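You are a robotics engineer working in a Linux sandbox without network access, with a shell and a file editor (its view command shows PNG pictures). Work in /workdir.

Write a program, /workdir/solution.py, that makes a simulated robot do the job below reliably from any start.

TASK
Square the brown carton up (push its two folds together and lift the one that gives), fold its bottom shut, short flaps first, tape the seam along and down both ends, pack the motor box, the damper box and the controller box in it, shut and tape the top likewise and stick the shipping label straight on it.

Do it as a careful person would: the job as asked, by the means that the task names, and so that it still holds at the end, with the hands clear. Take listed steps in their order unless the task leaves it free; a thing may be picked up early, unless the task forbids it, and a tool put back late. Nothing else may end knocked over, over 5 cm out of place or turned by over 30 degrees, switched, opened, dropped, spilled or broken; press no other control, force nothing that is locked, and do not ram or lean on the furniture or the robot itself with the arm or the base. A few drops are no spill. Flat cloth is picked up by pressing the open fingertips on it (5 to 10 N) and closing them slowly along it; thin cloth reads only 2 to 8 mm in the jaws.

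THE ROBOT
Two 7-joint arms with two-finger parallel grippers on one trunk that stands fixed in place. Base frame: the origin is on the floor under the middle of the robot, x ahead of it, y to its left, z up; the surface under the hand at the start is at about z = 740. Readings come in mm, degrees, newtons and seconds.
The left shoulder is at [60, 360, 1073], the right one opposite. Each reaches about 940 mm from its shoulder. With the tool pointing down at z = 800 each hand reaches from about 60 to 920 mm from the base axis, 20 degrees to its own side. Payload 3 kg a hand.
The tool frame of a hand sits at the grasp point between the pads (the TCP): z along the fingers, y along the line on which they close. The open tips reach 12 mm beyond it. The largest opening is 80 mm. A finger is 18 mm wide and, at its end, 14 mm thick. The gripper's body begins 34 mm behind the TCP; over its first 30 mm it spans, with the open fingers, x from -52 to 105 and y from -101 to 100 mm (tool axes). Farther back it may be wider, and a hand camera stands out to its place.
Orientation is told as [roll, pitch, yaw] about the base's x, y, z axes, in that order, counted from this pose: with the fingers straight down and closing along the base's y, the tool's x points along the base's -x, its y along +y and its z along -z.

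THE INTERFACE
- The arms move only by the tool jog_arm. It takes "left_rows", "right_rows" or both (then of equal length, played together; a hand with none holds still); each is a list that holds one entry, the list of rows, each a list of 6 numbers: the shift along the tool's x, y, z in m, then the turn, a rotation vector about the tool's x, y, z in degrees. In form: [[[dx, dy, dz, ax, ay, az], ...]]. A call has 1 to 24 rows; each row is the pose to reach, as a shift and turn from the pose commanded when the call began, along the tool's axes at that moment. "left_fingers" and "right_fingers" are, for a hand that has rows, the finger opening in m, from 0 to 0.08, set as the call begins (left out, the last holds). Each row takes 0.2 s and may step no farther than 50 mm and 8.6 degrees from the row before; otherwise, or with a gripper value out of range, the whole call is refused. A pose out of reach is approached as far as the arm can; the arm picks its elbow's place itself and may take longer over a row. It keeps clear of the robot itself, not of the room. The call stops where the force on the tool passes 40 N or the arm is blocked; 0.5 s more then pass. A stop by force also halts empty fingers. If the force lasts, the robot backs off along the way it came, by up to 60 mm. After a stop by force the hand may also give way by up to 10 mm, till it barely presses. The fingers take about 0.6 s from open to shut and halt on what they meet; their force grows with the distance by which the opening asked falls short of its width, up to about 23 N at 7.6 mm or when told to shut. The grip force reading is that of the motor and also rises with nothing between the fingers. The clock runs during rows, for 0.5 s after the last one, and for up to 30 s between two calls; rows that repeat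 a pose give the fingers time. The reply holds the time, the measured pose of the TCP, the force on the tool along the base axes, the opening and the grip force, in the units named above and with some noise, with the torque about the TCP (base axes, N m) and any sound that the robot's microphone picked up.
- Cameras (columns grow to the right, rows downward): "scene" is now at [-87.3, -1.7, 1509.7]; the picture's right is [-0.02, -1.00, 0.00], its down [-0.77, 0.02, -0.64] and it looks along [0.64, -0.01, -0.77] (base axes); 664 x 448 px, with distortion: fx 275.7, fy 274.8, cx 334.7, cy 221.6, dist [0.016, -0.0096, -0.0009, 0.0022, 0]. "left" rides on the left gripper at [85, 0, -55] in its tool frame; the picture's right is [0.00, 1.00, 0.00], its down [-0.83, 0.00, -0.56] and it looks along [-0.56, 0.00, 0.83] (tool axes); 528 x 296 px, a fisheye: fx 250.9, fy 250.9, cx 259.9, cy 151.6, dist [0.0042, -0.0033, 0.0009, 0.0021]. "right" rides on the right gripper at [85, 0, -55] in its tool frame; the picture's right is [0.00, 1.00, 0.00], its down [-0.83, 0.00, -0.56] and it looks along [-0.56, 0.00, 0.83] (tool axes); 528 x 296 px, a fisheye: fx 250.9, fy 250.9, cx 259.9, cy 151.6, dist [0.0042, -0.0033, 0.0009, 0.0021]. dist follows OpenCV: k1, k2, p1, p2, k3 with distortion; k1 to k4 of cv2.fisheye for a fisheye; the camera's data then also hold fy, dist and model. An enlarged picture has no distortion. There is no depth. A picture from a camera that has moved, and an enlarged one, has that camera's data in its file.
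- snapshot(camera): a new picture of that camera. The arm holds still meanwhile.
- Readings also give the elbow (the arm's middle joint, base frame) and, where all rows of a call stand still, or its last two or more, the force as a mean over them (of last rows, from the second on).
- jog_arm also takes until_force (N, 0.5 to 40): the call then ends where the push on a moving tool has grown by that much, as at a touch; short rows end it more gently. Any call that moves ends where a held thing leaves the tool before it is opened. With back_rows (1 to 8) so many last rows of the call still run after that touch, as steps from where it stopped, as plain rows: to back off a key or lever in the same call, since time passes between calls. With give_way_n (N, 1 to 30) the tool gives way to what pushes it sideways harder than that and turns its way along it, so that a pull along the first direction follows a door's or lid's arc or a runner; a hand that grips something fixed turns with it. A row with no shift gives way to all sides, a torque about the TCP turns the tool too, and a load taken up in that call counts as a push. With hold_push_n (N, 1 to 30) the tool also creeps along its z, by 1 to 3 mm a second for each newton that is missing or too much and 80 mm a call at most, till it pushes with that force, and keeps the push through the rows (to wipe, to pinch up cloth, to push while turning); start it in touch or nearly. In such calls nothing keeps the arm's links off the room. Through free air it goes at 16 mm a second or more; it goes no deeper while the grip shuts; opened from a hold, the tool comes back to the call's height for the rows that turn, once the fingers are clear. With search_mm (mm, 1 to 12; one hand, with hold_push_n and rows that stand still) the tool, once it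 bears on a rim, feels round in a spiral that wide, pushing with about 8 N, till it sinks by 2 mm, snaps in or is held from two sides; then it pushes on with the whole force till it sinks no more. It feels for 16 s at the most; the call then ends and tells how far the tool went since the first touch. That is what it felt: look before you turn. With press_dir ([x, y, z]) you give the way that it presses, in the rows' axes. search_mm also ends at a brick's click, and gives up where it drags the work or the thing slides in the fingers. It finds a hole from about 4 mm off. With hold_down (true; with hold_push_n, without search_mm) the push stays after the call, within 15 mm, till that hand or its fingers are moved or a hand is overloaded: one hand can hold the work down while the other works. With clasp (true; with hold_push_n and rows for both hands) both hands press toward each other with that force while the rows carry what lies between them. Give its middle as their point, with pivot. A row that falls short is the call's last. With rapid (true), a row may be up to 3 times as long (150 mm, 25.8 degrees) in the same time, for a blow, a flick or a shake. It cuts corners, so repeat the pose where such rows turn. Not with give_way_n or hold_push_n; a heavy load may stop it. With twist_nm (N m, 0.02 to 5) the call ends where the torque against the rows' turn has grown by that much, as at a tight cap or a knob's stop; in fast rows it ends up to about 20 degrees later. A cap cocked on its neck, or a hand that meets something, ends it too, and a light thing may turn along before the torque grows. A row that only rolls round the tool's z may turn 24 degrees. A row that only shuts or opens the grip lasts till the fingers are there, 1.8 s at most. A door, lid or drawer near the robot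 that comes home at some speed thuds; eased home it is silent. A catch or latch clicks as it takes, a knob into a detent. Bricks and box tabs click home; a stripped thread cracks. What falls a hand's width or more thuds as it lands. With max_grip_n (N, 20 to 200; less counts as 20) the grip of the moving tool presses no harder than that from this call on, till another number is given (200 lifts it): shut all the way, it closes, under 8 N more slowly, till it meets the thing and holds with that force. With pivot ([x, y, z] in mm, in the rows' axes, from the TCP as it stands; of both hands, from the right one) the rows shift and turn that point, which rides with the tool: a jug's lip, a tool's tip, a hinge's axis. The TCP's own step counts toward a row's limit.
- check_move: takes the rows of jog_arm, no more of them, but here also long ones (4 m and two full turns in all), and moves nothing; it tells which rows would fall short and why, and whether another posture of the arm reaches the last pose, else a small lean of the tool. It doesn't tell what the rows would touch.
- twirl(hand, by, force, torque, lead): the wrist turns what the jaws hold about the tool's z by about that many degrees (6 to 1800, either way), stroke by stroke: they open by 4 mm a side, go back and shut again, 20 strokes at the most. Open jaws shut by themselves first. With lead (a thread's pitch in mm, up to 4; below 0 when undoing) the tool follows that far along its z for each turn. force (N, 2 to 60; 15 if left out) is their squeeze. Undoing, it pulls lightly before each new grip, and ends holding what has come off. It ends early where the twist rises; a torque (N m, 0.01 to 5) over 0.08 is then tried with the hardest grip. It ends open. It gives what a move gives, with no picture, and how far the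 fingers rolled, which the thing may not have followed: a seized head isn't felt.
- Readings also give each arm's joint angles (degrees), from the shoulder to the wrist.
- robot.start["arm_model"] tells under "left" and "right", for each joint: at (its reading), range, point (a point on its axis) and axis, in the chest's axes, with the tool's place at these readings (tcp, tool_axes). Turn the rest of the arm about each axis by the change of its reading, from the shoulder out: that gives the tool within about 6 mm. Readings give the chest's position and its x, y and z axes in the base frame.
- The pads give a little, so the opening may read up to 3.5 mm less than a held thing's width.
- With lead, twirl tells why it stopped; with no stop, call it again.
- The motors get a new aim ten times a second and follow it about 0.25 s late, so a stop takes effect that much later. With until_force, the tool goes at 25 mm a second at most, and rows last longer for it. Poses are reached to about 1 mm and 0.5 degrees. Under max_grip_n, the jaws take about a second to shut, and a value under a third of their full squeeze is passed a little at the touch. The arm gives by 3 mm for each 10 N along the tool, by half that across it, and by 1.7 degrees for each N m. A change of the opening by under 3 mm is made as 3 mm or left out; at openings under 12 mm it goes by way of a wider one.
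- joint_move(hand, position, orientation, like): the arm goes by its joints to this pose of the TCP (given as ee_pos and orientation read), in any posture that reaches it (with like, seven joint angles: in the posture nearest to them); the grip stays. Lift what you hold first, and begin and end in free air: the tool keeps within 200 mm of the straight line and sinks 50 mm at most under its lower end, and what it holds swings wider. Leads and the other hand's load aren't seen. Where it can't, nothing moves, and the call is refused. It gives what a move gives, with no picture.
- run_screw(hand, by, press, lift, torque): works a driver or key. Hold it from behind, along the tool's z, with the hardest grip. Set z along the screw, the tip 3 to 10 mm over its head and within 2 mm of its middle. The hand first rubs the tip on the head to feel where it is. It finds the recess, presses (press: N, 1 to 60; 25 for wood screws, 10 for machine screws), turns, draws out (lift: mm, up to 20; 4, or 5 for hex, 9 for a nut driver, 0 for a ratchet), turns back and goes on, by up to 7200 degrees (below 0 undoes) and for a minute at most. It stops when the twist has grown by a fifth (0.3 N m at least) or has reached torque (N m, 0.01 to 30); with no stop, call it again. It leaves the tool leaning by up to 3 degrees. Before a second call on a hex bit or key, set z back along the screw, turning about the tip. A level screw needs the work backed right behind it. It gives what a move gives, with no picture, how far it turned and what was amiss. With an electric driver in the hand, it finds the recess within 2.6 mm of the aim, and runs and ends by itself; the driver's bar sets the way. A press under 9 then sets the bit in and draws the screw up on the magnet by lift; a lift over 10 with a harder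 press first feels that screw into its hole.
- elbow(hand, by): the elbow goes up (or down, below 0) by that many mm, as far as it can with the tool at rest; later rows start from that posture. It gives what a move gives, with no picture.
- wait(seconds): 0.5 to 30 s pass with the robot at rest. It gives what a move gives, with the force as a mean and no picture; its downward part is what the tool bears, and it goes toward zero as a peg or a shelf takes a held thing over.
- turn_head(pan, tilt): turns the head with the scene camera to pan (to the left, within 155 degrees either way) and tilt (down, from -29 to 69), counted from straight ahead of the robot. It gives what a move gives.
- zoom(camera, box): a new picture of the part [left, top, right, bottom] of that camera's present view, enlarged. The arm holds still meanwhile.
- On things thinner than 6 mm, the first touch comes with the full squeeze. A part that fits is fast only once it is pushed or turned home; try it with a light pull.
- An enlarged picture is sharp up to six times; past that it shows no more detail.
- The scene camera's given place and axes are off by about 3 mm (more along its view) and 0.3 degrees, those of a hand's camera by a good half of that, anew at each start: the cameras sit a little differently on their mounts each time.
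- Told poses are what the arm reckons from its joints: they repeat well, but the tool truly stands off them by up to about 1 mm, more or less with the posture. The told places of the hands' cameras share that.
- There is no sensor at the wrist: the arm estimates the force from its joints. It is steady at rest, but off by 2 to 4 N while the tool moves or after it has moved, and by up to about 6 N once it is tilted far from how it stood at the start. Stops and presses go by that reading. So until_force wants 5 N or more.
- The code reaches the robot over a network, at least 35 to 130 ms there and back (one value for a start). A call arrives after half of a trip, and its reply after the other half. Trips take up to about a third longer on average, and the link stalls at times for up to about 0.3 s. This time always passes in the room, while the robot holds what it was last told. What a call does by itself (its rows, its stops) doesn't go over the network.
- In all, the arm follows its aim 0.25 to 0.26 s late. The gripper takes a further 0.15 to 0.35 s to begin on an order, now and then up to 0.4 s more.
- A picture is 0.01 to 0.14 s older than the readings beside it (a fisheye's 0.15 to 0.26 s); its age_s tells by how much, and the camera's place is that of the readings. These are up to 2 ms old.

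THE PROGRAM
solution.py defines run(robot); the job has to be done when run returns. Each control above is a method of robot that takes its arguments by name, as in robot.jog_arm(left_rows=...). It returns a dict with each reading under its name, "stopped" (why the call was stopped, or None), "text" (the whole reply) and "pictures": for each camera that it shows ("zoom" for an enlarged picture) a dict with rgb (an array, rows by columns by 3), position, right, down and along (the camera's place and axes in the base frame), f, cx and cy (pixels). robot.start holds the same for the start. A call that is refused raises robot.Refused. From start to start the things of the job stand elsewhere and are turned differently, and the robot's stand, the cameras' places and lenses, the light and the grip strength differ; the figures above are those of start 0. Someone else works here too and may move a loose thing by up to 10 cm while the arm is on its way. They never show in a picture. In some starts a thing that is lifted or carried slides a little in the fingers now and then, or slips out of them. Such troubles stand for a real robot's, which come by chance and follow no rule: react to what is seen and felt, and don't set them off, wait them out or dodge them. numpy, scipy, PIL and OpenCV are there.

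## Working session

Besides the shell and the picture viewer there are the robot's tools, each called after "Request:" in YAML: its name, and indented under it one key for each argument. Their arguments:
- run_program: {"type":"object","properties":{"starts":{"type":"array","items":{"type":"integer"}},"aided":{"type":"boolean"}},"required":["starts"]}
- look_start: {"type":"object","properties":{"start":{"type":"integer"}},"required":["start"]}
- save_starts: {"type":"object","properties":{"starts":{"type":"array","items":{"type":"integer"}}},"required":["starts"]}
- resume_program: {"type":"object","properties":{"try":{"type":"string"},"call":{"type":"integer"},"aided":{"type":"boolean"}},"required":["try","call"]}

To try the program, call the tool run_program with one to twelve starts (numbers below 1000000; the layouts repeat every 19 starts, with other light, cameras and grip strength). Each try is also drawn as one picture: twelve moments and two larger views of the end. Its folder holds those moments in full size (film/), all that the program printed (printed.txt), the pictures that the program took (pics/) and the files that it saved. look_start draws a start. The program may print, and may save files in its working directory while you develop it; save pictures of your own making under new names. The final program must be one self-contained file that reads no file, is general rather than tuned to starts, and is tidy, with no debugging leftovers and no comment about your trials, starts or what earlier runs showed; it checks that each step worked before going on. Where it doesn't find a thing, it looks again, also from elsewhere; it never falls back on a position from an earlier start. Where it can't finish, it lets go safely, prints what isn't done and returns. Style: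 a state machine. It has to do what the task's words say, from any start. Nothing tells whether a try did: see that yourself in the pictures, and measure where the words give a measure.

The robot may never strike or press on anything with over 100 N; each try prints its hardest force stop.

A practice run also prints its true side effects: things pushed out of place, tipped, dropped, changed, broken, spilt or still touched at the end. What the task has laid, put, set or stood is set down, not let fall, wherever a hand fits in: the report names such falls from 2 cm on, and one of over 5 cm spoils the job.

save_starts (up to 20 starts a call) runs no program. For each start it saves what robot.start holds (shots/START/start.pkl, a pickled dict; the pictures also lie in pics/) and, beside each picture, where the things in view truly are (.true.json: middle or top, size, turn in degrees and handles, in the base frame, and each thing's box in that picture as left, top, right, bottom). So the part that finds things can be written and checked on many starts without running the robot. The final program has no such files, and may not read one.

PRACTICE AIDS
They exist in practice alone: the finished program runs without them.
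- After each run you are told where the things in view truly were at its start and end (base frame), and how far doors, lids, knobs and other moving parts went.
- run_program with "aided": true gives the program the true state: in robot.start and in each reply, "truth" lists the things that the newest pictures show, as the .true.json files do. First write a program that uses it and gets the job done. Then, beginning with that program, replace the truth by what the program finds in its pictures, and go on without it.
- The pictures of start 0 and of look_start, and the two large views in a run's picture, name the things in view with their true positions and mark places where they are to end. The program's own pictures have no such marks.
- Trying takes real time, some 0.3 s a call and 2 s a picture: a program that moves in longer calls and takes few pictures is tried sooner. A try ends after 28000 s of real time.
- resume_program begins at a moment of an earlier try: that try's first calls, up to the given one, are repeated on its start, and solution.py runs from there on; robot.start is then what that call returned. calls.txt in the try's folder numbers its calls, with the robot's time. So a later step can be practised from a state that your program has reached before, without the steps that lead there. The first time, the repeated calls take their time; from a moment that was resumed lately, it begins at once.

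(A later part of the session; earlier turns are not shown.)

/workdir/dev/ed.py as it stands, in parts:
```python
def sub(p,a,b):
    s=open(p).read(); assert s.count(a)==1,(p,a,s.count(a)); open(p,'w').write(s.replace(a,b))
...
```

```bash
cd /workdir && sed -n 401,800p src/h_job.py
```

```text
        self.rise(*holds)
        self.look_at_carton()

    def square(self):
        """Push the two folds together, lift the one that gives and swing it past square."""
        arms, carton, start = self.arms, self.carton, self.carton.shear

        def raising(*keys):
            return [raising_pose(carton, *key) for key in keys]

        poses = {"left": backing_pose(carton, start, 10), "right": raising_pose(carton, start, -14)}
        for hand in self.innermost_first(carton.at(SHORT / 2)):
            self.approach(hand, poses[hand])
        arms.glide(left=[backing_pose(carton, start, 10, up) for up in (100, 25)],
                   right=raising((start, -14, 100), (start, -14, 25)), grip=80)
        arms.glide(left=[backing_pose(carton, start, 10)], right=raising((start, -14)), step=5, mode=WARY)
        arms.move("left", backing_pose(carton, start), step=5)
        if start < 8:
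            self.break_folds()
        else:
            arms.move("right", *raising((start, -14, -4), (start, 2, -4)), step=5)
        keys = [(shear, 120 / shear) for shear in (20, 32, 45, 60, 70, 76) if shear > (start if start > 8 else 40)]
        if keys:
            arms.glide(left=[backing_pose(carton, shear) for shear, _ in keys], right=raising(*keys), step=7)
        arms.press("right", 22, *[arms.aim["right"]] * 20)
        self.outcome = replace(carton, shear=85)
        arms.move("left", *[backing_pose(carton, *key) for key in ((90, 12, 20), (90, 60, 110), (45, 190, 260))])
        for force, shears in ((22, (max(start, 76), 84, 92, 100)), (10, (100, 105, 110, 115, 120, 125))):
            poses = raising(*[(shear,) for shear in shears])
            arms.press("right", force, *[shifted(pose, arms.aim["right"][0] - poses[0][0]) for pose in poses], step=7)
        arms.move("right", *raising((135,)), step=4)
        self.robot.wait(seconds=8)
        arms.move("right", *raising((120, 0, 4), (105, 0, 6), (90, -3, 8), (80, -8, 25)), step=8)
        self.rise("right")
        self.look_at_carton()

    def break_folds(self):
        """Squeeze the flat carton and lift its right fold; the push eases if the walls part."""
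        arms, carton = self.arms, self.carton

        def push(*keys, step):
            arms.move("right", *[raising_pose(carton, *key) for key in keys], step=step)
            return arms.force("right") @ carton.e

        for up in (0, -1.5, 1.5):
            if push((2, -14, up), (2, 22, up), step=4) > 12:
                if push((6, 22, up), (10, 19, up), (15, 15), (20, 11), (30, 8), step=6) < 16:
                    return
                push((15, 15), (2, 15, up), step=8)
            push((2, -14, up), step=6)
        raise Trouble("neither fold gives")

    def stand_carton(self):
        """Lift the squared carton by a flap and stand it bottom up."""
        arms, carton, site = self.arms, self.carton, self.folding_site
        way = choose_tipping(carton, site, self.obstacles())
        arms.rest("right")
        self.approach("left", lifting_pose(carton, 60), lifting_pose(carton))
        arms.move("left", lifting_pose(carton, 60), grip=36)
        arms.move("left", lifting_pose(carton), step=12, mode=WARY)
        self.pinch()
        self.outcome = replace(site, shear=carton.shear)
        arms.move("left", *way[:-1], step=18, swing=5)
        arms.move("left", way[-1], step=4)
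        self.unpinch()
        self.look_at_carton()

    def pinch(self):
        if not 0.8 < self.arms.grip("left", 0) < 8:
            raise Trouble("the flap is not in the hand")

    def unpinch(self):
        self.arms.grip("left", 30)
        self.arms.shift("left", -45 * self.arms.aim["left"][1][:, 2], step=15)
        self.rise("left")

    def turn_carton(self, site):
        """Slide the open carton to a site by its left flap."""
        carton = self.carton
        self.outcome = goal = carton.toward(site, 1)
        self.arms.rest("right")
        self.approach("left", pinching_pose(carton, 50))
        self.arms.move("left", pinching_pose(carton, 50), grip=44)
        self.arms.move("left", pinching_pose(carton), step=12, mode=WARY)
        self.pinch()
        self.arms.move("left", *[pinching_pose(carton.toward(goal, share)) for share in np.linspace(0, 1, 6)[1:]],
                       step=8, swing=3)
        self.unpinch()
        self.look_at_carton()

    def turn_for_short_flaps(self):
        self.turn_carton(self.folding_site)

    def turn_for_long_flaps(self):
        self.turn_carton(self.taping_site)

    def fold_short_flaps(self):
        """Fold both short flaps well past flat, so that they stay down. They jam on a long flap that leans in."""
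        arms, carton = self.arms, self.carton
        self.approach_both(short_flap_pose, (0, 110, 15, 25), (60, 60))
        arms.move_both(short_flap_pose, carton, (0, 110, 15, 25), grip=80, step=25)
        arms.move_both(short_flap_pose, carton, (0, 60, 15, 15), step=10, mode=WARY)
        self.jammed = True
        arms.move_both(short_flap_pose, carton, (0, 60), (20, 60), (40, 60), step=5, mode=WARY)
        self.jammed = False
        arms.move_both(short_flap_pose, carton, (60, 60), (80, 60), (90, 57, 20), (100, 52, 25), (105, 40, 20),
                       (115, 32), (135, 30, 10), (150, 30, 8), (161, 30, 5), step=5.5)
        self.robot.wait(seconds=4)
        self.carton = replace(carton, near=86, far=86)
        arms.move_both(short_flap_pose, carton, (135, 30, 10), (120, 30), (90, 30), (45, 45), (0, 80, 15, 20), step=10)
        self.rise(*HANDS)
        self.look_at_carton()

    def swing_long_flaps(self, goal, rest):
        """Push both long flaps in to an angle, from which they spring back to another."""
        arms, carton = self.arms, self.carton
        start = min(carton.left, carton.right, 0) - 22
        self.outcome = replace(carton, left=rest, right=rest)
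        self.approach_both(long_flap_pose, (start, 105), (goal,))
        arms.move_both(long_flap_pose, carton, (start, 105), grip=60, step=20)
        arms.move_both(long_flap_pose, carton, (start,), step=10, mode=WARY)
        arms.move_both(long_flap_pose, carton, *[(angle,) for angle in np.linspace(start, goal, 9)[1:]], step=5.5)
        self.robot.wait(seconds=3)
        back = rest - 15
        arms.move_both(long_flap_pose, carton, *[(angle,) for angle in np.linspace(goal, back, 4)[1:]],
                       (back - 10, 100), step=10)
        self.rise(*HANDS)
        self.look_at_carton()

    def fold_long_flaps(self):
        self.swing_long_flaps(86, 50)

    def raise_flaps(self):
        self.swing_long_flaps(6, -7)

    def tape(self):
        """Tape the upper seam, unless it is seen to be taped."""
        if not self.is_taped():
            self.use_gun()
            self.look_at_carton()
            if not self.is_taped():
                raise Trouble("the tape has gaps")
        if self.carton.stance == UPRIGHT:
            self.carton = replace(self.carton, left=90, right=90, sealed=True)
        self.done.add("tape the top" if self.carton.stance == UPRIGHT else "tape the bottom")

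    def is_taped(self):
        carton = self.carton
        if min(carton.left, carton.right) < 72:
            return False
        far_end = carton.at(LONG / 2, 0, carton.rim - 20)
        self.arms.rest("left")
        self.view("right", far_end, 260, [carton.yaw - aside for aside in (30, 45, 60)], pulls=[0])
        back = self.eyes.close_up("right", far_end, 110)
        self.arms.rest("right")
        return see_tape([self.eyes.close_up("scene", carton.at(up=carton.rim), 170), *self.views, back], carton)

    def use_gun(self):
        """Hold the long flaps down, fetch the gun, lay the tape and put the gun back."""
        arms, carton = self.arms, self.carton
        self.gun_home = self.look_down_at("right", GUN, gun_grip(self.found(GUN), lean=0))
        self.approach("left", seam_holding_pose(carton, 70), seam_holding_pose(carton, 0))
        arms.move("left", seam_holding_pose(carton, 75), grip=78)
        arms.move("left", seam_holding_pose(carton, -4), step=6)
        grip = self.take_gun(self.gun_home)
        beside = shifted(taping_pose(carton, 560 - carton.x, 45), -130 * carton.n)
        arms.move("right", shifted(grip, 70 * Z), shifted(grip, 190 * Z + min(0, 560 - grip[0][0]) * X), beside,
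                  taping_pose(carton, 150, 35), step=25, swing=5)
        self.lay_tape()
        arms.move("left", side_holding_pose(carton, 30), side_holding_pose(carton, 120, 60), step=20)
        self.put_back("right")
        self.rise(*HANDS)

    def return_gun(self):
        """Bring the gun back to its place after it has slipped from the hand."""
        self.arms.rest("left")
        gun = self.look_down_at("right", GUN, gun_grip(self.found(GUN), lean=0))
        if gun.hub_side:
            return self.topple_gun(gun)
        if gun.offset(self.gun_home) > 20 or abs(gun.yaw - self.gun_home.yaw) > 12:
            self.take_gun(gun)
            self.put_back("right")
        self.gun_away = False
        self.rise("right")

    def topple_gun(self, gun):
        """Tilt the standing gun past its balance, so that it comes to lie on its plate."""
        arms = self.arms
        arms.move("right", toppling_pose(gun, 0, 50))
        arms.move("right", toppling_pose(gun, 0), step=10, mode=WARY)
        arms.grip("right", 0)
        arms.move("right", *[toppling_pose(gun, tilt) for tilt in (15, 30, 45)], step=8)
        arms.grip("right", 80)
        arms.move("right", toppling_pose(gun, 45, 60), step=10)
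        del self.things[GUN]
        self.rise("right")
        self.look_round()

    def take_gun(self, gun):
        """A finger first pushes the gun a little by its roll, so that it is held at just the right place."""
        arms, pushed = self.arms, gun.moved(6 * gun.e)
        arms.move("right", shifted(gun_grip(gun, 14, 15), 45 * Z), grip=46)
        arms.move("right", gun_grip(gun, 14, 15), step=10, mode=WARY)
        arms.grip("right", 28)
        arms.move("right", gun_grip(pushed, 0, 15), gun_grip(pushed), step=3, swing=2)
        if not 17 < arms.grip("right", 0) < 27:
            raise Trouble("the tape gun is not in the hand")
        self.gun_away, self.ways_back["right"] = True, self.lay_gun
        del self.things[GUN]
        return gun_grip(pushed)

    def lay_tape(self):
        """Run the roller up the far end, along the seam and down the near end."""
        arms, carton, handle, longer = self.arms, self.carton, self.arms.width("right"), 0

        def roll(*keys, **how):
            """Take the roller through some places; tell whether tape was heard to come off the roll."""
            arms.heard.clear()
            arms.move("right", *[taping_pose(carton, *key, longer=longer) for key in keys], **how)
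            if arms.width("right") > handle + 3:
                raise Trouble("the tape gun has twisted in the hand")
            return arms.heard["rip"]

        def press_on(end, heights, tilt):
            """The jaws can keep up little force across the handle, so press afresh at each height of an end wall."""
            along = 114
            for up in heights:
                while not roll((end * 127, up + 3, tilt), *[(end * along, up, tilt)] * 2, step=4):
                    along -= 3
                    if along < 105:
                        return False
            return True

        roll((137, 0), (137, -45), step=20)
        if not press_on(1, (-48, -27, -6), 0):
            raise Trouble("the tape does not take")
        self.outcome = replace(carton, left=90, right=90, near=90, far=90)
        roll((117, 8), (115, 15), (102, 15), step=3)
        longer = arms.bear_down("right", 9) + 7
        if longer < -6:
            raise Trouble("the roller has missed the carton's top")
        roll((55, 8), step=5)
        arms.move("left", seam_holding_pose(carton, 30), side_holding_pose(carton, 60, 56),
                  side_holding_pose(carton, 20), grip=60)
        arms.move("left", side_holding_pose(carton, -5), step=4)
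        roll((0, 6.5, 24), (-70, 3.5, 50), (-112, 3.5, 50), step=6, swing=3)
        roll((-124, 6.5, 55), (-131, 0, 62), (-131, -8, 70), step=3, swing=3)
        press_on(-1, (-10, -29, -48), 70)
        roll((-135, -46, 70), (-160, -20, 45), (-170, 60, 25), step=8)

    def lay_gun(self):
        grip = gun_grip(self.gun_home)
        self.arms.shift("right", 60 * Z, step=20)
        self.arms.move("right", shifted(grip, 220 * Z), shifted(grip, 30 * Z), step=30, swing=5)
        self.arms.lower("right", shifted(grip, Z / 2))
        self.arms.grip("right", 50)
        self.arms.shift("right", -50 * grip[1][:, 2], step=20)
        self.things[GUN], self.gun_away = self.gun_home, False

    def roll_over(self):
        """Clasp the carton and roll it a quarter turn away, twice, so that it stands on its bottom."""
        arms, carton = self.arms, self.carton
        site = rolled_site(self.taping_site, ON_END if carton.stance == BOTTOM_UP else UPRIGHT)
        goal, flaps = carton.toward(site, 1), 90 if site.stance == ON_END else 0

        def rolling(start, hand, roll, *key):
            return clasping_pose(start.toward(goal, min(1, roll / 45)), hand, roll, *key)

        self.approach_both(rolling, (0, 0, 50), (0, 0, 0))
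        arms.move_both(rolling, carton, (0, 100, 50), (0, 0, 15), grip=50 if carton.stance == BOTTOM_UP else 70)
        arms.move_both(rolling, carton, (0, 0, -4), step=4)
        self.outcome = replace(site, left=flaps, right=flaps, near=flaps, far=flaps)
        arms.move_both(rolling, carton, *[(roll, 10, -4) for roll in range(0, 91, 10)], step=10, swing=4)
        arms.move_both(rolling, carton, (90, -0.5, -4), (90, -0.5, 12), step=3.5)
        arms.move_both(rolling, carton, (90, 20, 50))
        self.rise(*HANDS)
        self.look_at_carton()

    def spread_flaps(self):
        """Bend the long flaps outward, to make room for the hand."""
        arms, carton = self.arms, self.carton
        start = -np.clip(max(carton.left, carton.right), 0, 20)
        self.outcome, self.jammed = replace(carton, left=-39, right=-39), False
        self.approach_both(spreading_pose, (start, 110, 14), (40, 58))
        arms.move_both(spreading_pose, carton, (start, 110, 14), grip=60, step=20)
        arms.move_both(spreading_pose, carton, (start, 60, 14), step=10, mode=WARY)
        arms.move_both(spreading_pose, carton, (20, 60), (40, 58), (60, 55), (80, 55), step=6)
        arms.move_both(spreading_pose, carton, (50, 58), (20, 62), (10, 100, 5), step=15)
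        self.rise(*HANDS)
        self.look_at_carton()

    def pack(self):
        """Put the next box into the carton, unless it is seen to be there. First move it if there is no room for the hand."""
        name = self.loose_boxes()[0]
        if not see_packed(name, self.views, self.carton):
            box, rating = packing_grip(name, self.found(name), self.carton, self.obstacles(name))
            if rating < (20 if self.tries < 4 else 3):
                return self.park([name], self.working_room())
            self.put_in(name, box)
            self.look_at_carton()
            if not see_packed(name, self.views, self.carton):
                raise Trouble(f"the {name} is not in the carton")
        self.things.pop(name, None)
        self.done.add(f"pack the {name}")

    def put_in(self, name, box):
        arms, carton, berth = self.arms, self.carton, BERTHS[name]
        arms.rest("left")
        grip = self.take_box("right", name, box, berth.hold)
        box = self.things[name]
        way, goal = packing_way(name, box, carton), box_grip(packed_box(name, box, carton), *berth.hold)
        over = way[-1]
        aside = shifted(goal, berth.sidestep * carton.n)
        way_in = [shifted(over, -60 * Z), shifted(aside, 70 * Z)]
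        self.ways_back["right"] = lambda: arms.move("right", way[0], grip, step=15)
        arms.move("right", *way, step=30)
        self.ways_back = {}
        arms.raise_elbow("right")
        arms.move("right", *way_in, step=15)
        arms.move("right", shifted(aside, 35 * Z), shifted(goal, 20 * Z), shifted(goal, 12 * Z), step=6)
        arms.lower("right", goal)
        self.release_box("right", box)
        arms.move("right", *way_in[::-1], over, step=14)
        self.rise("right")

    def lay_label(self):
        """Peel the label off its feeder, lay one end down and let go once the left hand presses on that."""
        arms, carton = self.arms, self.carton
        pinch = choose_pinch(self.found(LABEL), self.obstacles(LABEL) + [carton])
        target = stuck_label(carton)
        arms.rest("left")
        label = self.look_down_at("right", LABEL, peeling_pose(self.things[LABEL], pinch, 48, 4))

        def peeling(*keys):
            return [peeling_pose(label, pinch, *key) for key in keys]

        def laying(*keys):
            return [laying_pose(target, pinch, *key) for key in keys]

        def dabbing(*keys):
            return [dabbing_pose(target, *key) for key in keys]

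        arms.move("right", *peeling((90, 20)), grip=36)
        arms.move("right", *peeling((75, 3), (40, 3), (19 + 31 * cos(pinch.pitch), 31 * sin(pinch.pitch))), step=6)
        arms.grip("right", 0)
        arms.move("right", *peeling((38, 45), (45, 80), (70, 130)), step=8)
        self.rise("right")
        arms.travel("right", laying((61, 190), (100, 220)), *laying((88, 42)))
        self.approach("left", *dabbing((-170, 150, 60), (-42, 0, 0)))
        arms.move("left", *dabbing((-130, 80, 50)), grip=16)
        arms.move("right", *laying((58, 108)), step=15)
        arms.move("right", *laying((58, 88), (70, 66), (88, 42)), step=4)
        arms.move("left", *dabbing((-60, 10, 20), (-42, 0, 10)), step=15)
        arms.move("left", *dabbing((-42, 0, -3)), step=3)
        arms.grip("right", 30)
        arms.move("right", *laying((112, 38), (135, 45)), step=4)
        arms.shift("right", 60 * Z, 120 * Z - 220 * target.n - 80 * target.e)
        arms.rest("right")
        arms.move("left", *dabbing((-42, 0, 12)), step=4)
        self.rise("left")
        self.look_at_carton()

    def rub_label(self):
        """Press the label on all over."""
        arms, label = self.arms, see_label(self.views, self.carton)
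        arms.rest("right")
        self.approach("left", dabbing_pose(label, -40, 0, 0))
        arms.move("left", dabbing_pose(label, -40, 0, 25), grip=0)
        for along in (-40, 0, 40):
            arms.move("left", *[dabbing_pose(label, along, across, up)
                                for across in (0, 26, -26) for up in (12, 3, 0, -2.5, -2.5, 12)], step=15)
        self.rise("left")
        self.look_at_carton()
        label = see_label(self.views, self.carton)
        if label is None:
            raise Trouble("the label has come off")
        if abs(label.yaw - self.carton.yaw) > 5:
            print("The label is askew.")
        self.done.add("stick the label on")


def run(robot):
    job = Job(robot)
    job.run(job.survey)
```

```bash
cd /workdir && cat dev/build.py && cat dev/ed.py && awk 'length > 120 {print FILENAME": "FNR": "length": "$0}' src/*.py; python - <<'E'
import re,glob,ast
src="".join(open(f).read() for f in sorted(glob.glob('src/*.py')))
tree=ast.parse(src)
names=[]
for n in ast.walk(tree):
    if isinstance(n,(ast.FunctionDef,ast.ClassDef)): names.append(n.name)
for n in tree.body:
    if isinstance(n,ast.Assign):
        for t in n.targets:
            for m in ast.walk(t):
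                if isinstance(m,ast.Name): names.append(m.id)
for n in set(names):
    if len(re.findall(r'\b'+n+r'\b',src))<2: print('unused',n)
E
```

```text
"""python dev/build.py [final | aided | blind] [try call]  -> solution.py"""
import sys,glob,re
mode=sys.argv[1]
src=''.join(open(f).read() for f in sorted(glob.glob('/workdir/src/*.py')))
if mode!='final':
    res='None'
    extra=[a for a in sys.argv if a.endswith('.py')][1:]; sys.argv=[a for a in sys.argv if a not in extra]
    if len(sys.argv)>3:
        run=glob.glob(f'/workdir/runs/{sys.argv[2]}*')[0]
        for l in open(run+'/states.txt'):
            k,rest=l.split(' ',1)
            if k==sys.argv[3]: res=repr((int(k),rest.strip()))
        assert res!='None'
    src+=f'\nMODE={mode!r}\nRESUME={res}\n'+open('/workdir/dev/patch.py').read()
    for f in extra: src+=open(f).read()
open('/workdir/solution.py','w').write(src)
def sub(p,a,b):
    s=open(p).read(); assert s.count(a)==1,(p,a,s.count(a)); open(p,'w').write(s.replace(a,b))
def cut(p,a,b,new):
    s=open(p).read(); i=s.index(a); j=s.index(b,i) if b else len(s); open(p,'w').write(s[:i]+new+s[j:])
A,B,C,D,E,F,G,J=['/workdir/src/'+n+'.py' for n in 'a_geometry b_kinematics c_things d_poses e_arms f_plans g_eyes h_job'.split()]
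src/h_job.py: 693: 126:         """Put the next box into the carton, unless it is seen to be there. First move it if there is no room for the hand."""
```

```bash
cd /workdir && python - <<'E'
import sys; sys.path.insert(0,'dev')
from ed import *
sub(J,'''"""Put the next box into the carton, unless it is seen to be there. First move it if there is no room for the hand."""''','''"""Put the next box into the carton, unless it is seen there; first move it if the hand has no room."""''')
E
python dev/build.py final && python -c "import ast;ast.parse(open('/workdir/solution.py').read())" && wc solution.py; cat dev/patch.py | head -120
```

```text
 2022 11005 94256 solution.py
# ---- development aid (not part of the final program)
import json, pickle, traceback, time, sys
from PIL import Image
np.set_printoptions(suppress=True, precision=1, legacy='1.25')
class Spy:
    def __init__(s, robot):
        s.robot=robot; s.Refused=robot.Refused; s.n=RESUME[0] if RESUME else 0; s.truth={}; s.log=open('moves.txt','w'); s.peak=0
        s.start=dict(robot.start)
        if RESUME:
            if 'left_ee_pos' not in s.start: s.start=dict(s.wait(seconds=0.5))
            s.start['pictures']={c:s.snapshot(camera=c)['pictures'][c] for c in('scene','left','right')}
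        s.take(s.start)
    def take(s,r):
        for t in r.get('truth',[]): s.truth[t['name']]=dict(t,n=s.n)
    def __getattr__(s,name):
        def call(**k):
            s.n+=1
            fr=[f for f in traceback.extract_stack() if f.name in Job.__dict__ and f.name!='run' or f.name=='<module>'][-9:]; fr=[fr[0]]+[f for f in fr if f.name!='<module>']; where=' '.join(f'{f.name}:{f.lineno}' for f in fr[1:][:1]+fr[2:][-1:])
            try: r=getattr(s.robot,name)(**k)
            except s.Refused as e:
                s.log.write(f'{s.n} {name} {where} REFUSED {e}\n'); s.log.flush(); raise
            s.take(r)
            for p in r.get('pictures',{}).values(): p['truth']=r.get('truth'); p['n']=s.n; p['camera_name']=k.get('camera')
            if 'left_ee_pos' in r:
                hs=[h for h in HANDS if h+'_rows' in k or k.get('hand')==h]
                ex=[l for l in r['text'].split('\n') if l and not l.startswith(('clock','left_','right_','chest','head','left joints','right joints','stops so far'))]
                s.log.write(f"{s.n} {r['clock']} {name[:3]} {where} "+' '.join(f"| {h[0]} {np.round(r[h+'_ee_pos']).astype(int).tolist()} F{np.round(r[h+'_wrist_force']).astype(int).tolist()} w{r[h+'_grip_width']:.0f} q{np.round(r[h+'_joint angles']).astype(int).tolist()}".replace(', ',',') for h in hs)+(' !! '+' / '.join(ex) if ex else '')+'\n'); s.log.flush()
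                if name!='elbow' and any('reach' in l for l in ex): print('   reach',s.n,where,ex[0][:170])
            return r
        return call
def true_carton(T,guess):
    c=T['brown carton']; w=T['brown carton back wall']; now=lambda k,d: T[k]['now'] if k in T and T[k]['n']>=c['n']-2 else d
    f=np.array(c['centre']); b=np.array(w['centre']); shear=180-w['now']
    if c['tilt']<45: return Carton(f[0],f[1],c['yaw'],LYING,shear)
    m=(f+b)/2; st=UPRIGHT if m[2]<820 else ON_END if m[2]<861 else BOTTOM_UP
    ref=guess.yaw if guess and guess.stance!=LYING else -20
    if st==ON_END: yaw=ref+wrap(c['yaw']-90-ref,180); m=m-37*heading(yaw)
    else: yaw=ref+wrap(c['yaw']-ref,180)
    if st==ON_END: return Carton(m[0],m[1],yaw,st,90,90,90,90,90)
    end='top' if st==UPRIGHT else 'bottom'; g=guess if guess and guess.stance==st else Carton(0,0,0,st)
    near,far=('right','left') if st==UPRIGHT else('left','right')
    return Carton(m[0],m[1],yaw,st,shear if st==BOTTOM_UP else 180-shear,now(f'brown carton back {end} flap',g.left),now(f'brown carton front {end} flap',g.right),now(f'brown carton {near} {end} flap',g.near),now(f'brown carton {far} {end} flap',g.far))
def true_thing(T,name,guess=None):
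    if name==GUN: t=T['red tape gun']; return Gun(*t['centre'][:2],t['yaw'])
    if name==LABEL: t=T['shipping label']; return Label(*t['centre'][:2],t['yaw']+270,t['centre'][2]-TABLE)
    t=T[name]; yaw=t['yaw']+(90 if name=='damper box' else 0)
    if guess: yaw=guess.yaw+wrap(yaw-guess.yaw,90 if name=='motor box' else 180)
    return Block(*t['centre'][:2],yaw,*BOX_SIZES[name])
def true_bench(T):
    o=np.array(T['landing cloth']['centre'][:2])-[495,389] if 'landing cloth' in T else np.array([50,-50]); o=np.round(o/50)*50
    t=T.get('carton leaflet') or print('   no leaflet') or dict(centre=[o[0]+835,o[1]-120],yaw=-90)
    return Bench(335+o[0],330+o[1],Block(*t['centre'][:2],t['yaw']+90,193,420,265))
def brief(t):
    return type(t).__name__[0]+'('+' '.join(f'{v:.1f}' if isinstance(v,float) else str(v) for v in t.__dict__.values())+')' if isinstance(t,Thing) else str(t)
def keep(kind,pics,args,true):
    name=f"case_{pics[-1]['n']:03d}_{kind}.pkl"
    pickle.dump(dict(kind=kind,pics=[{k:(cv2.imencode('.png',v)[1] if k=='rgb' else v) for k,v in p.items()} for p in pics],args=repr(args),true=repr(true)),open(name,'wb'))
def instrument(spy):
    G=globals(); init=View.__init__
    def keeping(s,picture,*a,**k): init(s,picture,*a,**k); s.picture=dict(picture,table_tint=s.table_tint,position=s.origin)
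    View.__init__=keeping
    def wrapit(fn,true_of=lambda a:None):
        real=G.get(fn)
        if not real: return
        def f(*a):
            isv=lambda x: isinstance(x,View) or isinstance(x,list) and x and isinstance(x[0],View)
            pics=[v.picture for x in a if isv(x) for v in (x if isinstance(x,list) else [x])]; rest=tuple(x for x in a if not isv(x))
            try: true=true_of(a) if spy.truth else None
            except KeyError as e: true=None
            keep(fn+('_'+a[0][:3] if isinstance(a[0],str) else ''),pics,rest,true)
            t0=time.process_time(); err=None
            try: r=real(*a)
            except Trouble as e: r='FAILED '+str(e); err=e
            spy.log.write(f'    {fn} {a[0] if isinstance(a[0],str) else ""} {brief(r)} {time.process_time()-t0:.1f}s\n'+(f'      true {brief(true)}\n' if true else ''))
            if MODE=='aided' and true and fn in('see','see_carton') and pics[0]['camera_name']!='scene': return true
            if err: raise err
            return r
        G[fn]=f
    T=spy.truth
    fresh=lambda k: T[k]['n']>=spy.n-2 or None
    wrapit('see_bench')
    wrapit('spot',lambda a:true_thing(T,a[0]))
    wrapit('see',lambda a:true_thing(T,a[0],a[2]))
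    wrapit('spot_carton',lambda a:true_carton(T,a[2][0]))
    wrapit('see_carton',lambda a:fresh('brown carton') and true_carton(T,a[1][0]))
    for fn in('see_tape','see_packed','see_label','see_held'): wrapit(fn)
FIELDS=('bench','carton','outcome','things','squaring_site','folding_site','taping_site','gun_home','gun_away','done')
def run(robot):
    spy=Spy(robot); instrument(spy); job=Job(spy); out=open('states.txt','w'); t0=time.time()
    names=[n for n,f in Job.__dict__.items() if callable(f) and n in STATE_NAMES]
    for n in names:
        def w(f=getattr(job,n),n=n):
            out.write(f"{spy.n} {dict({k:getattr(job,k) for k in FIELDS},state=n,err=job.eyes.scene_error.tolist(),aim={h:(a[0].tolist(),a[1].tolist()) for h,a in job.arms.aim.items()})!r}\n"); out.flush()
            spy.log.write(f'== {n} {spy.n}\n')
            if n in STOP_AT: print('stopping at',n,spy.n); raise SystemExit
            try: return f()
            except (Trouble,spy.Refused): raise
            except Exception: traceback.print_exc(file=sys.stdout); raise
        w.__name__=n; setattr(job,n,w)
    state=job.survey
    if RESUME:
        d=eval(RESUME[1]); state=getattr(job,d.pop('state')); job.arms.aim={h:(np.array(a[0]),np.array(a[1])) for h,a in d.pop('aim').items()}; job.eyes.scene_error=np.array(d.pop('err')); job.__dict__.update(d)
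    if MAX_TROUBLE is not None:
        lg=job.let_go; count=[0]
        def let_go():
            count[0]+=1
            if count[0]>MAX_TROUBLE: print('too much trouble',spy.n); raise SystemExit
            return lg()
        job.let_go=let_go
    try: job.run(state)
    except SystemExit: pass
    json.dump(spy.truth,open('truth.json','w'))
    print('calls',spy.n,'real',round(time.time()-t0))
STATE_NAMES='survey clear_table slide_carton square stand_carton turn_for_short_flaps fold_short_flaps turn_for_long_flaps fold_long_flaps tape return_gun roll_over spread_flaps pack raise_flaps lay_label rub_label'.split()
STOP_AT=(); MAX_TROUBLE=1
```

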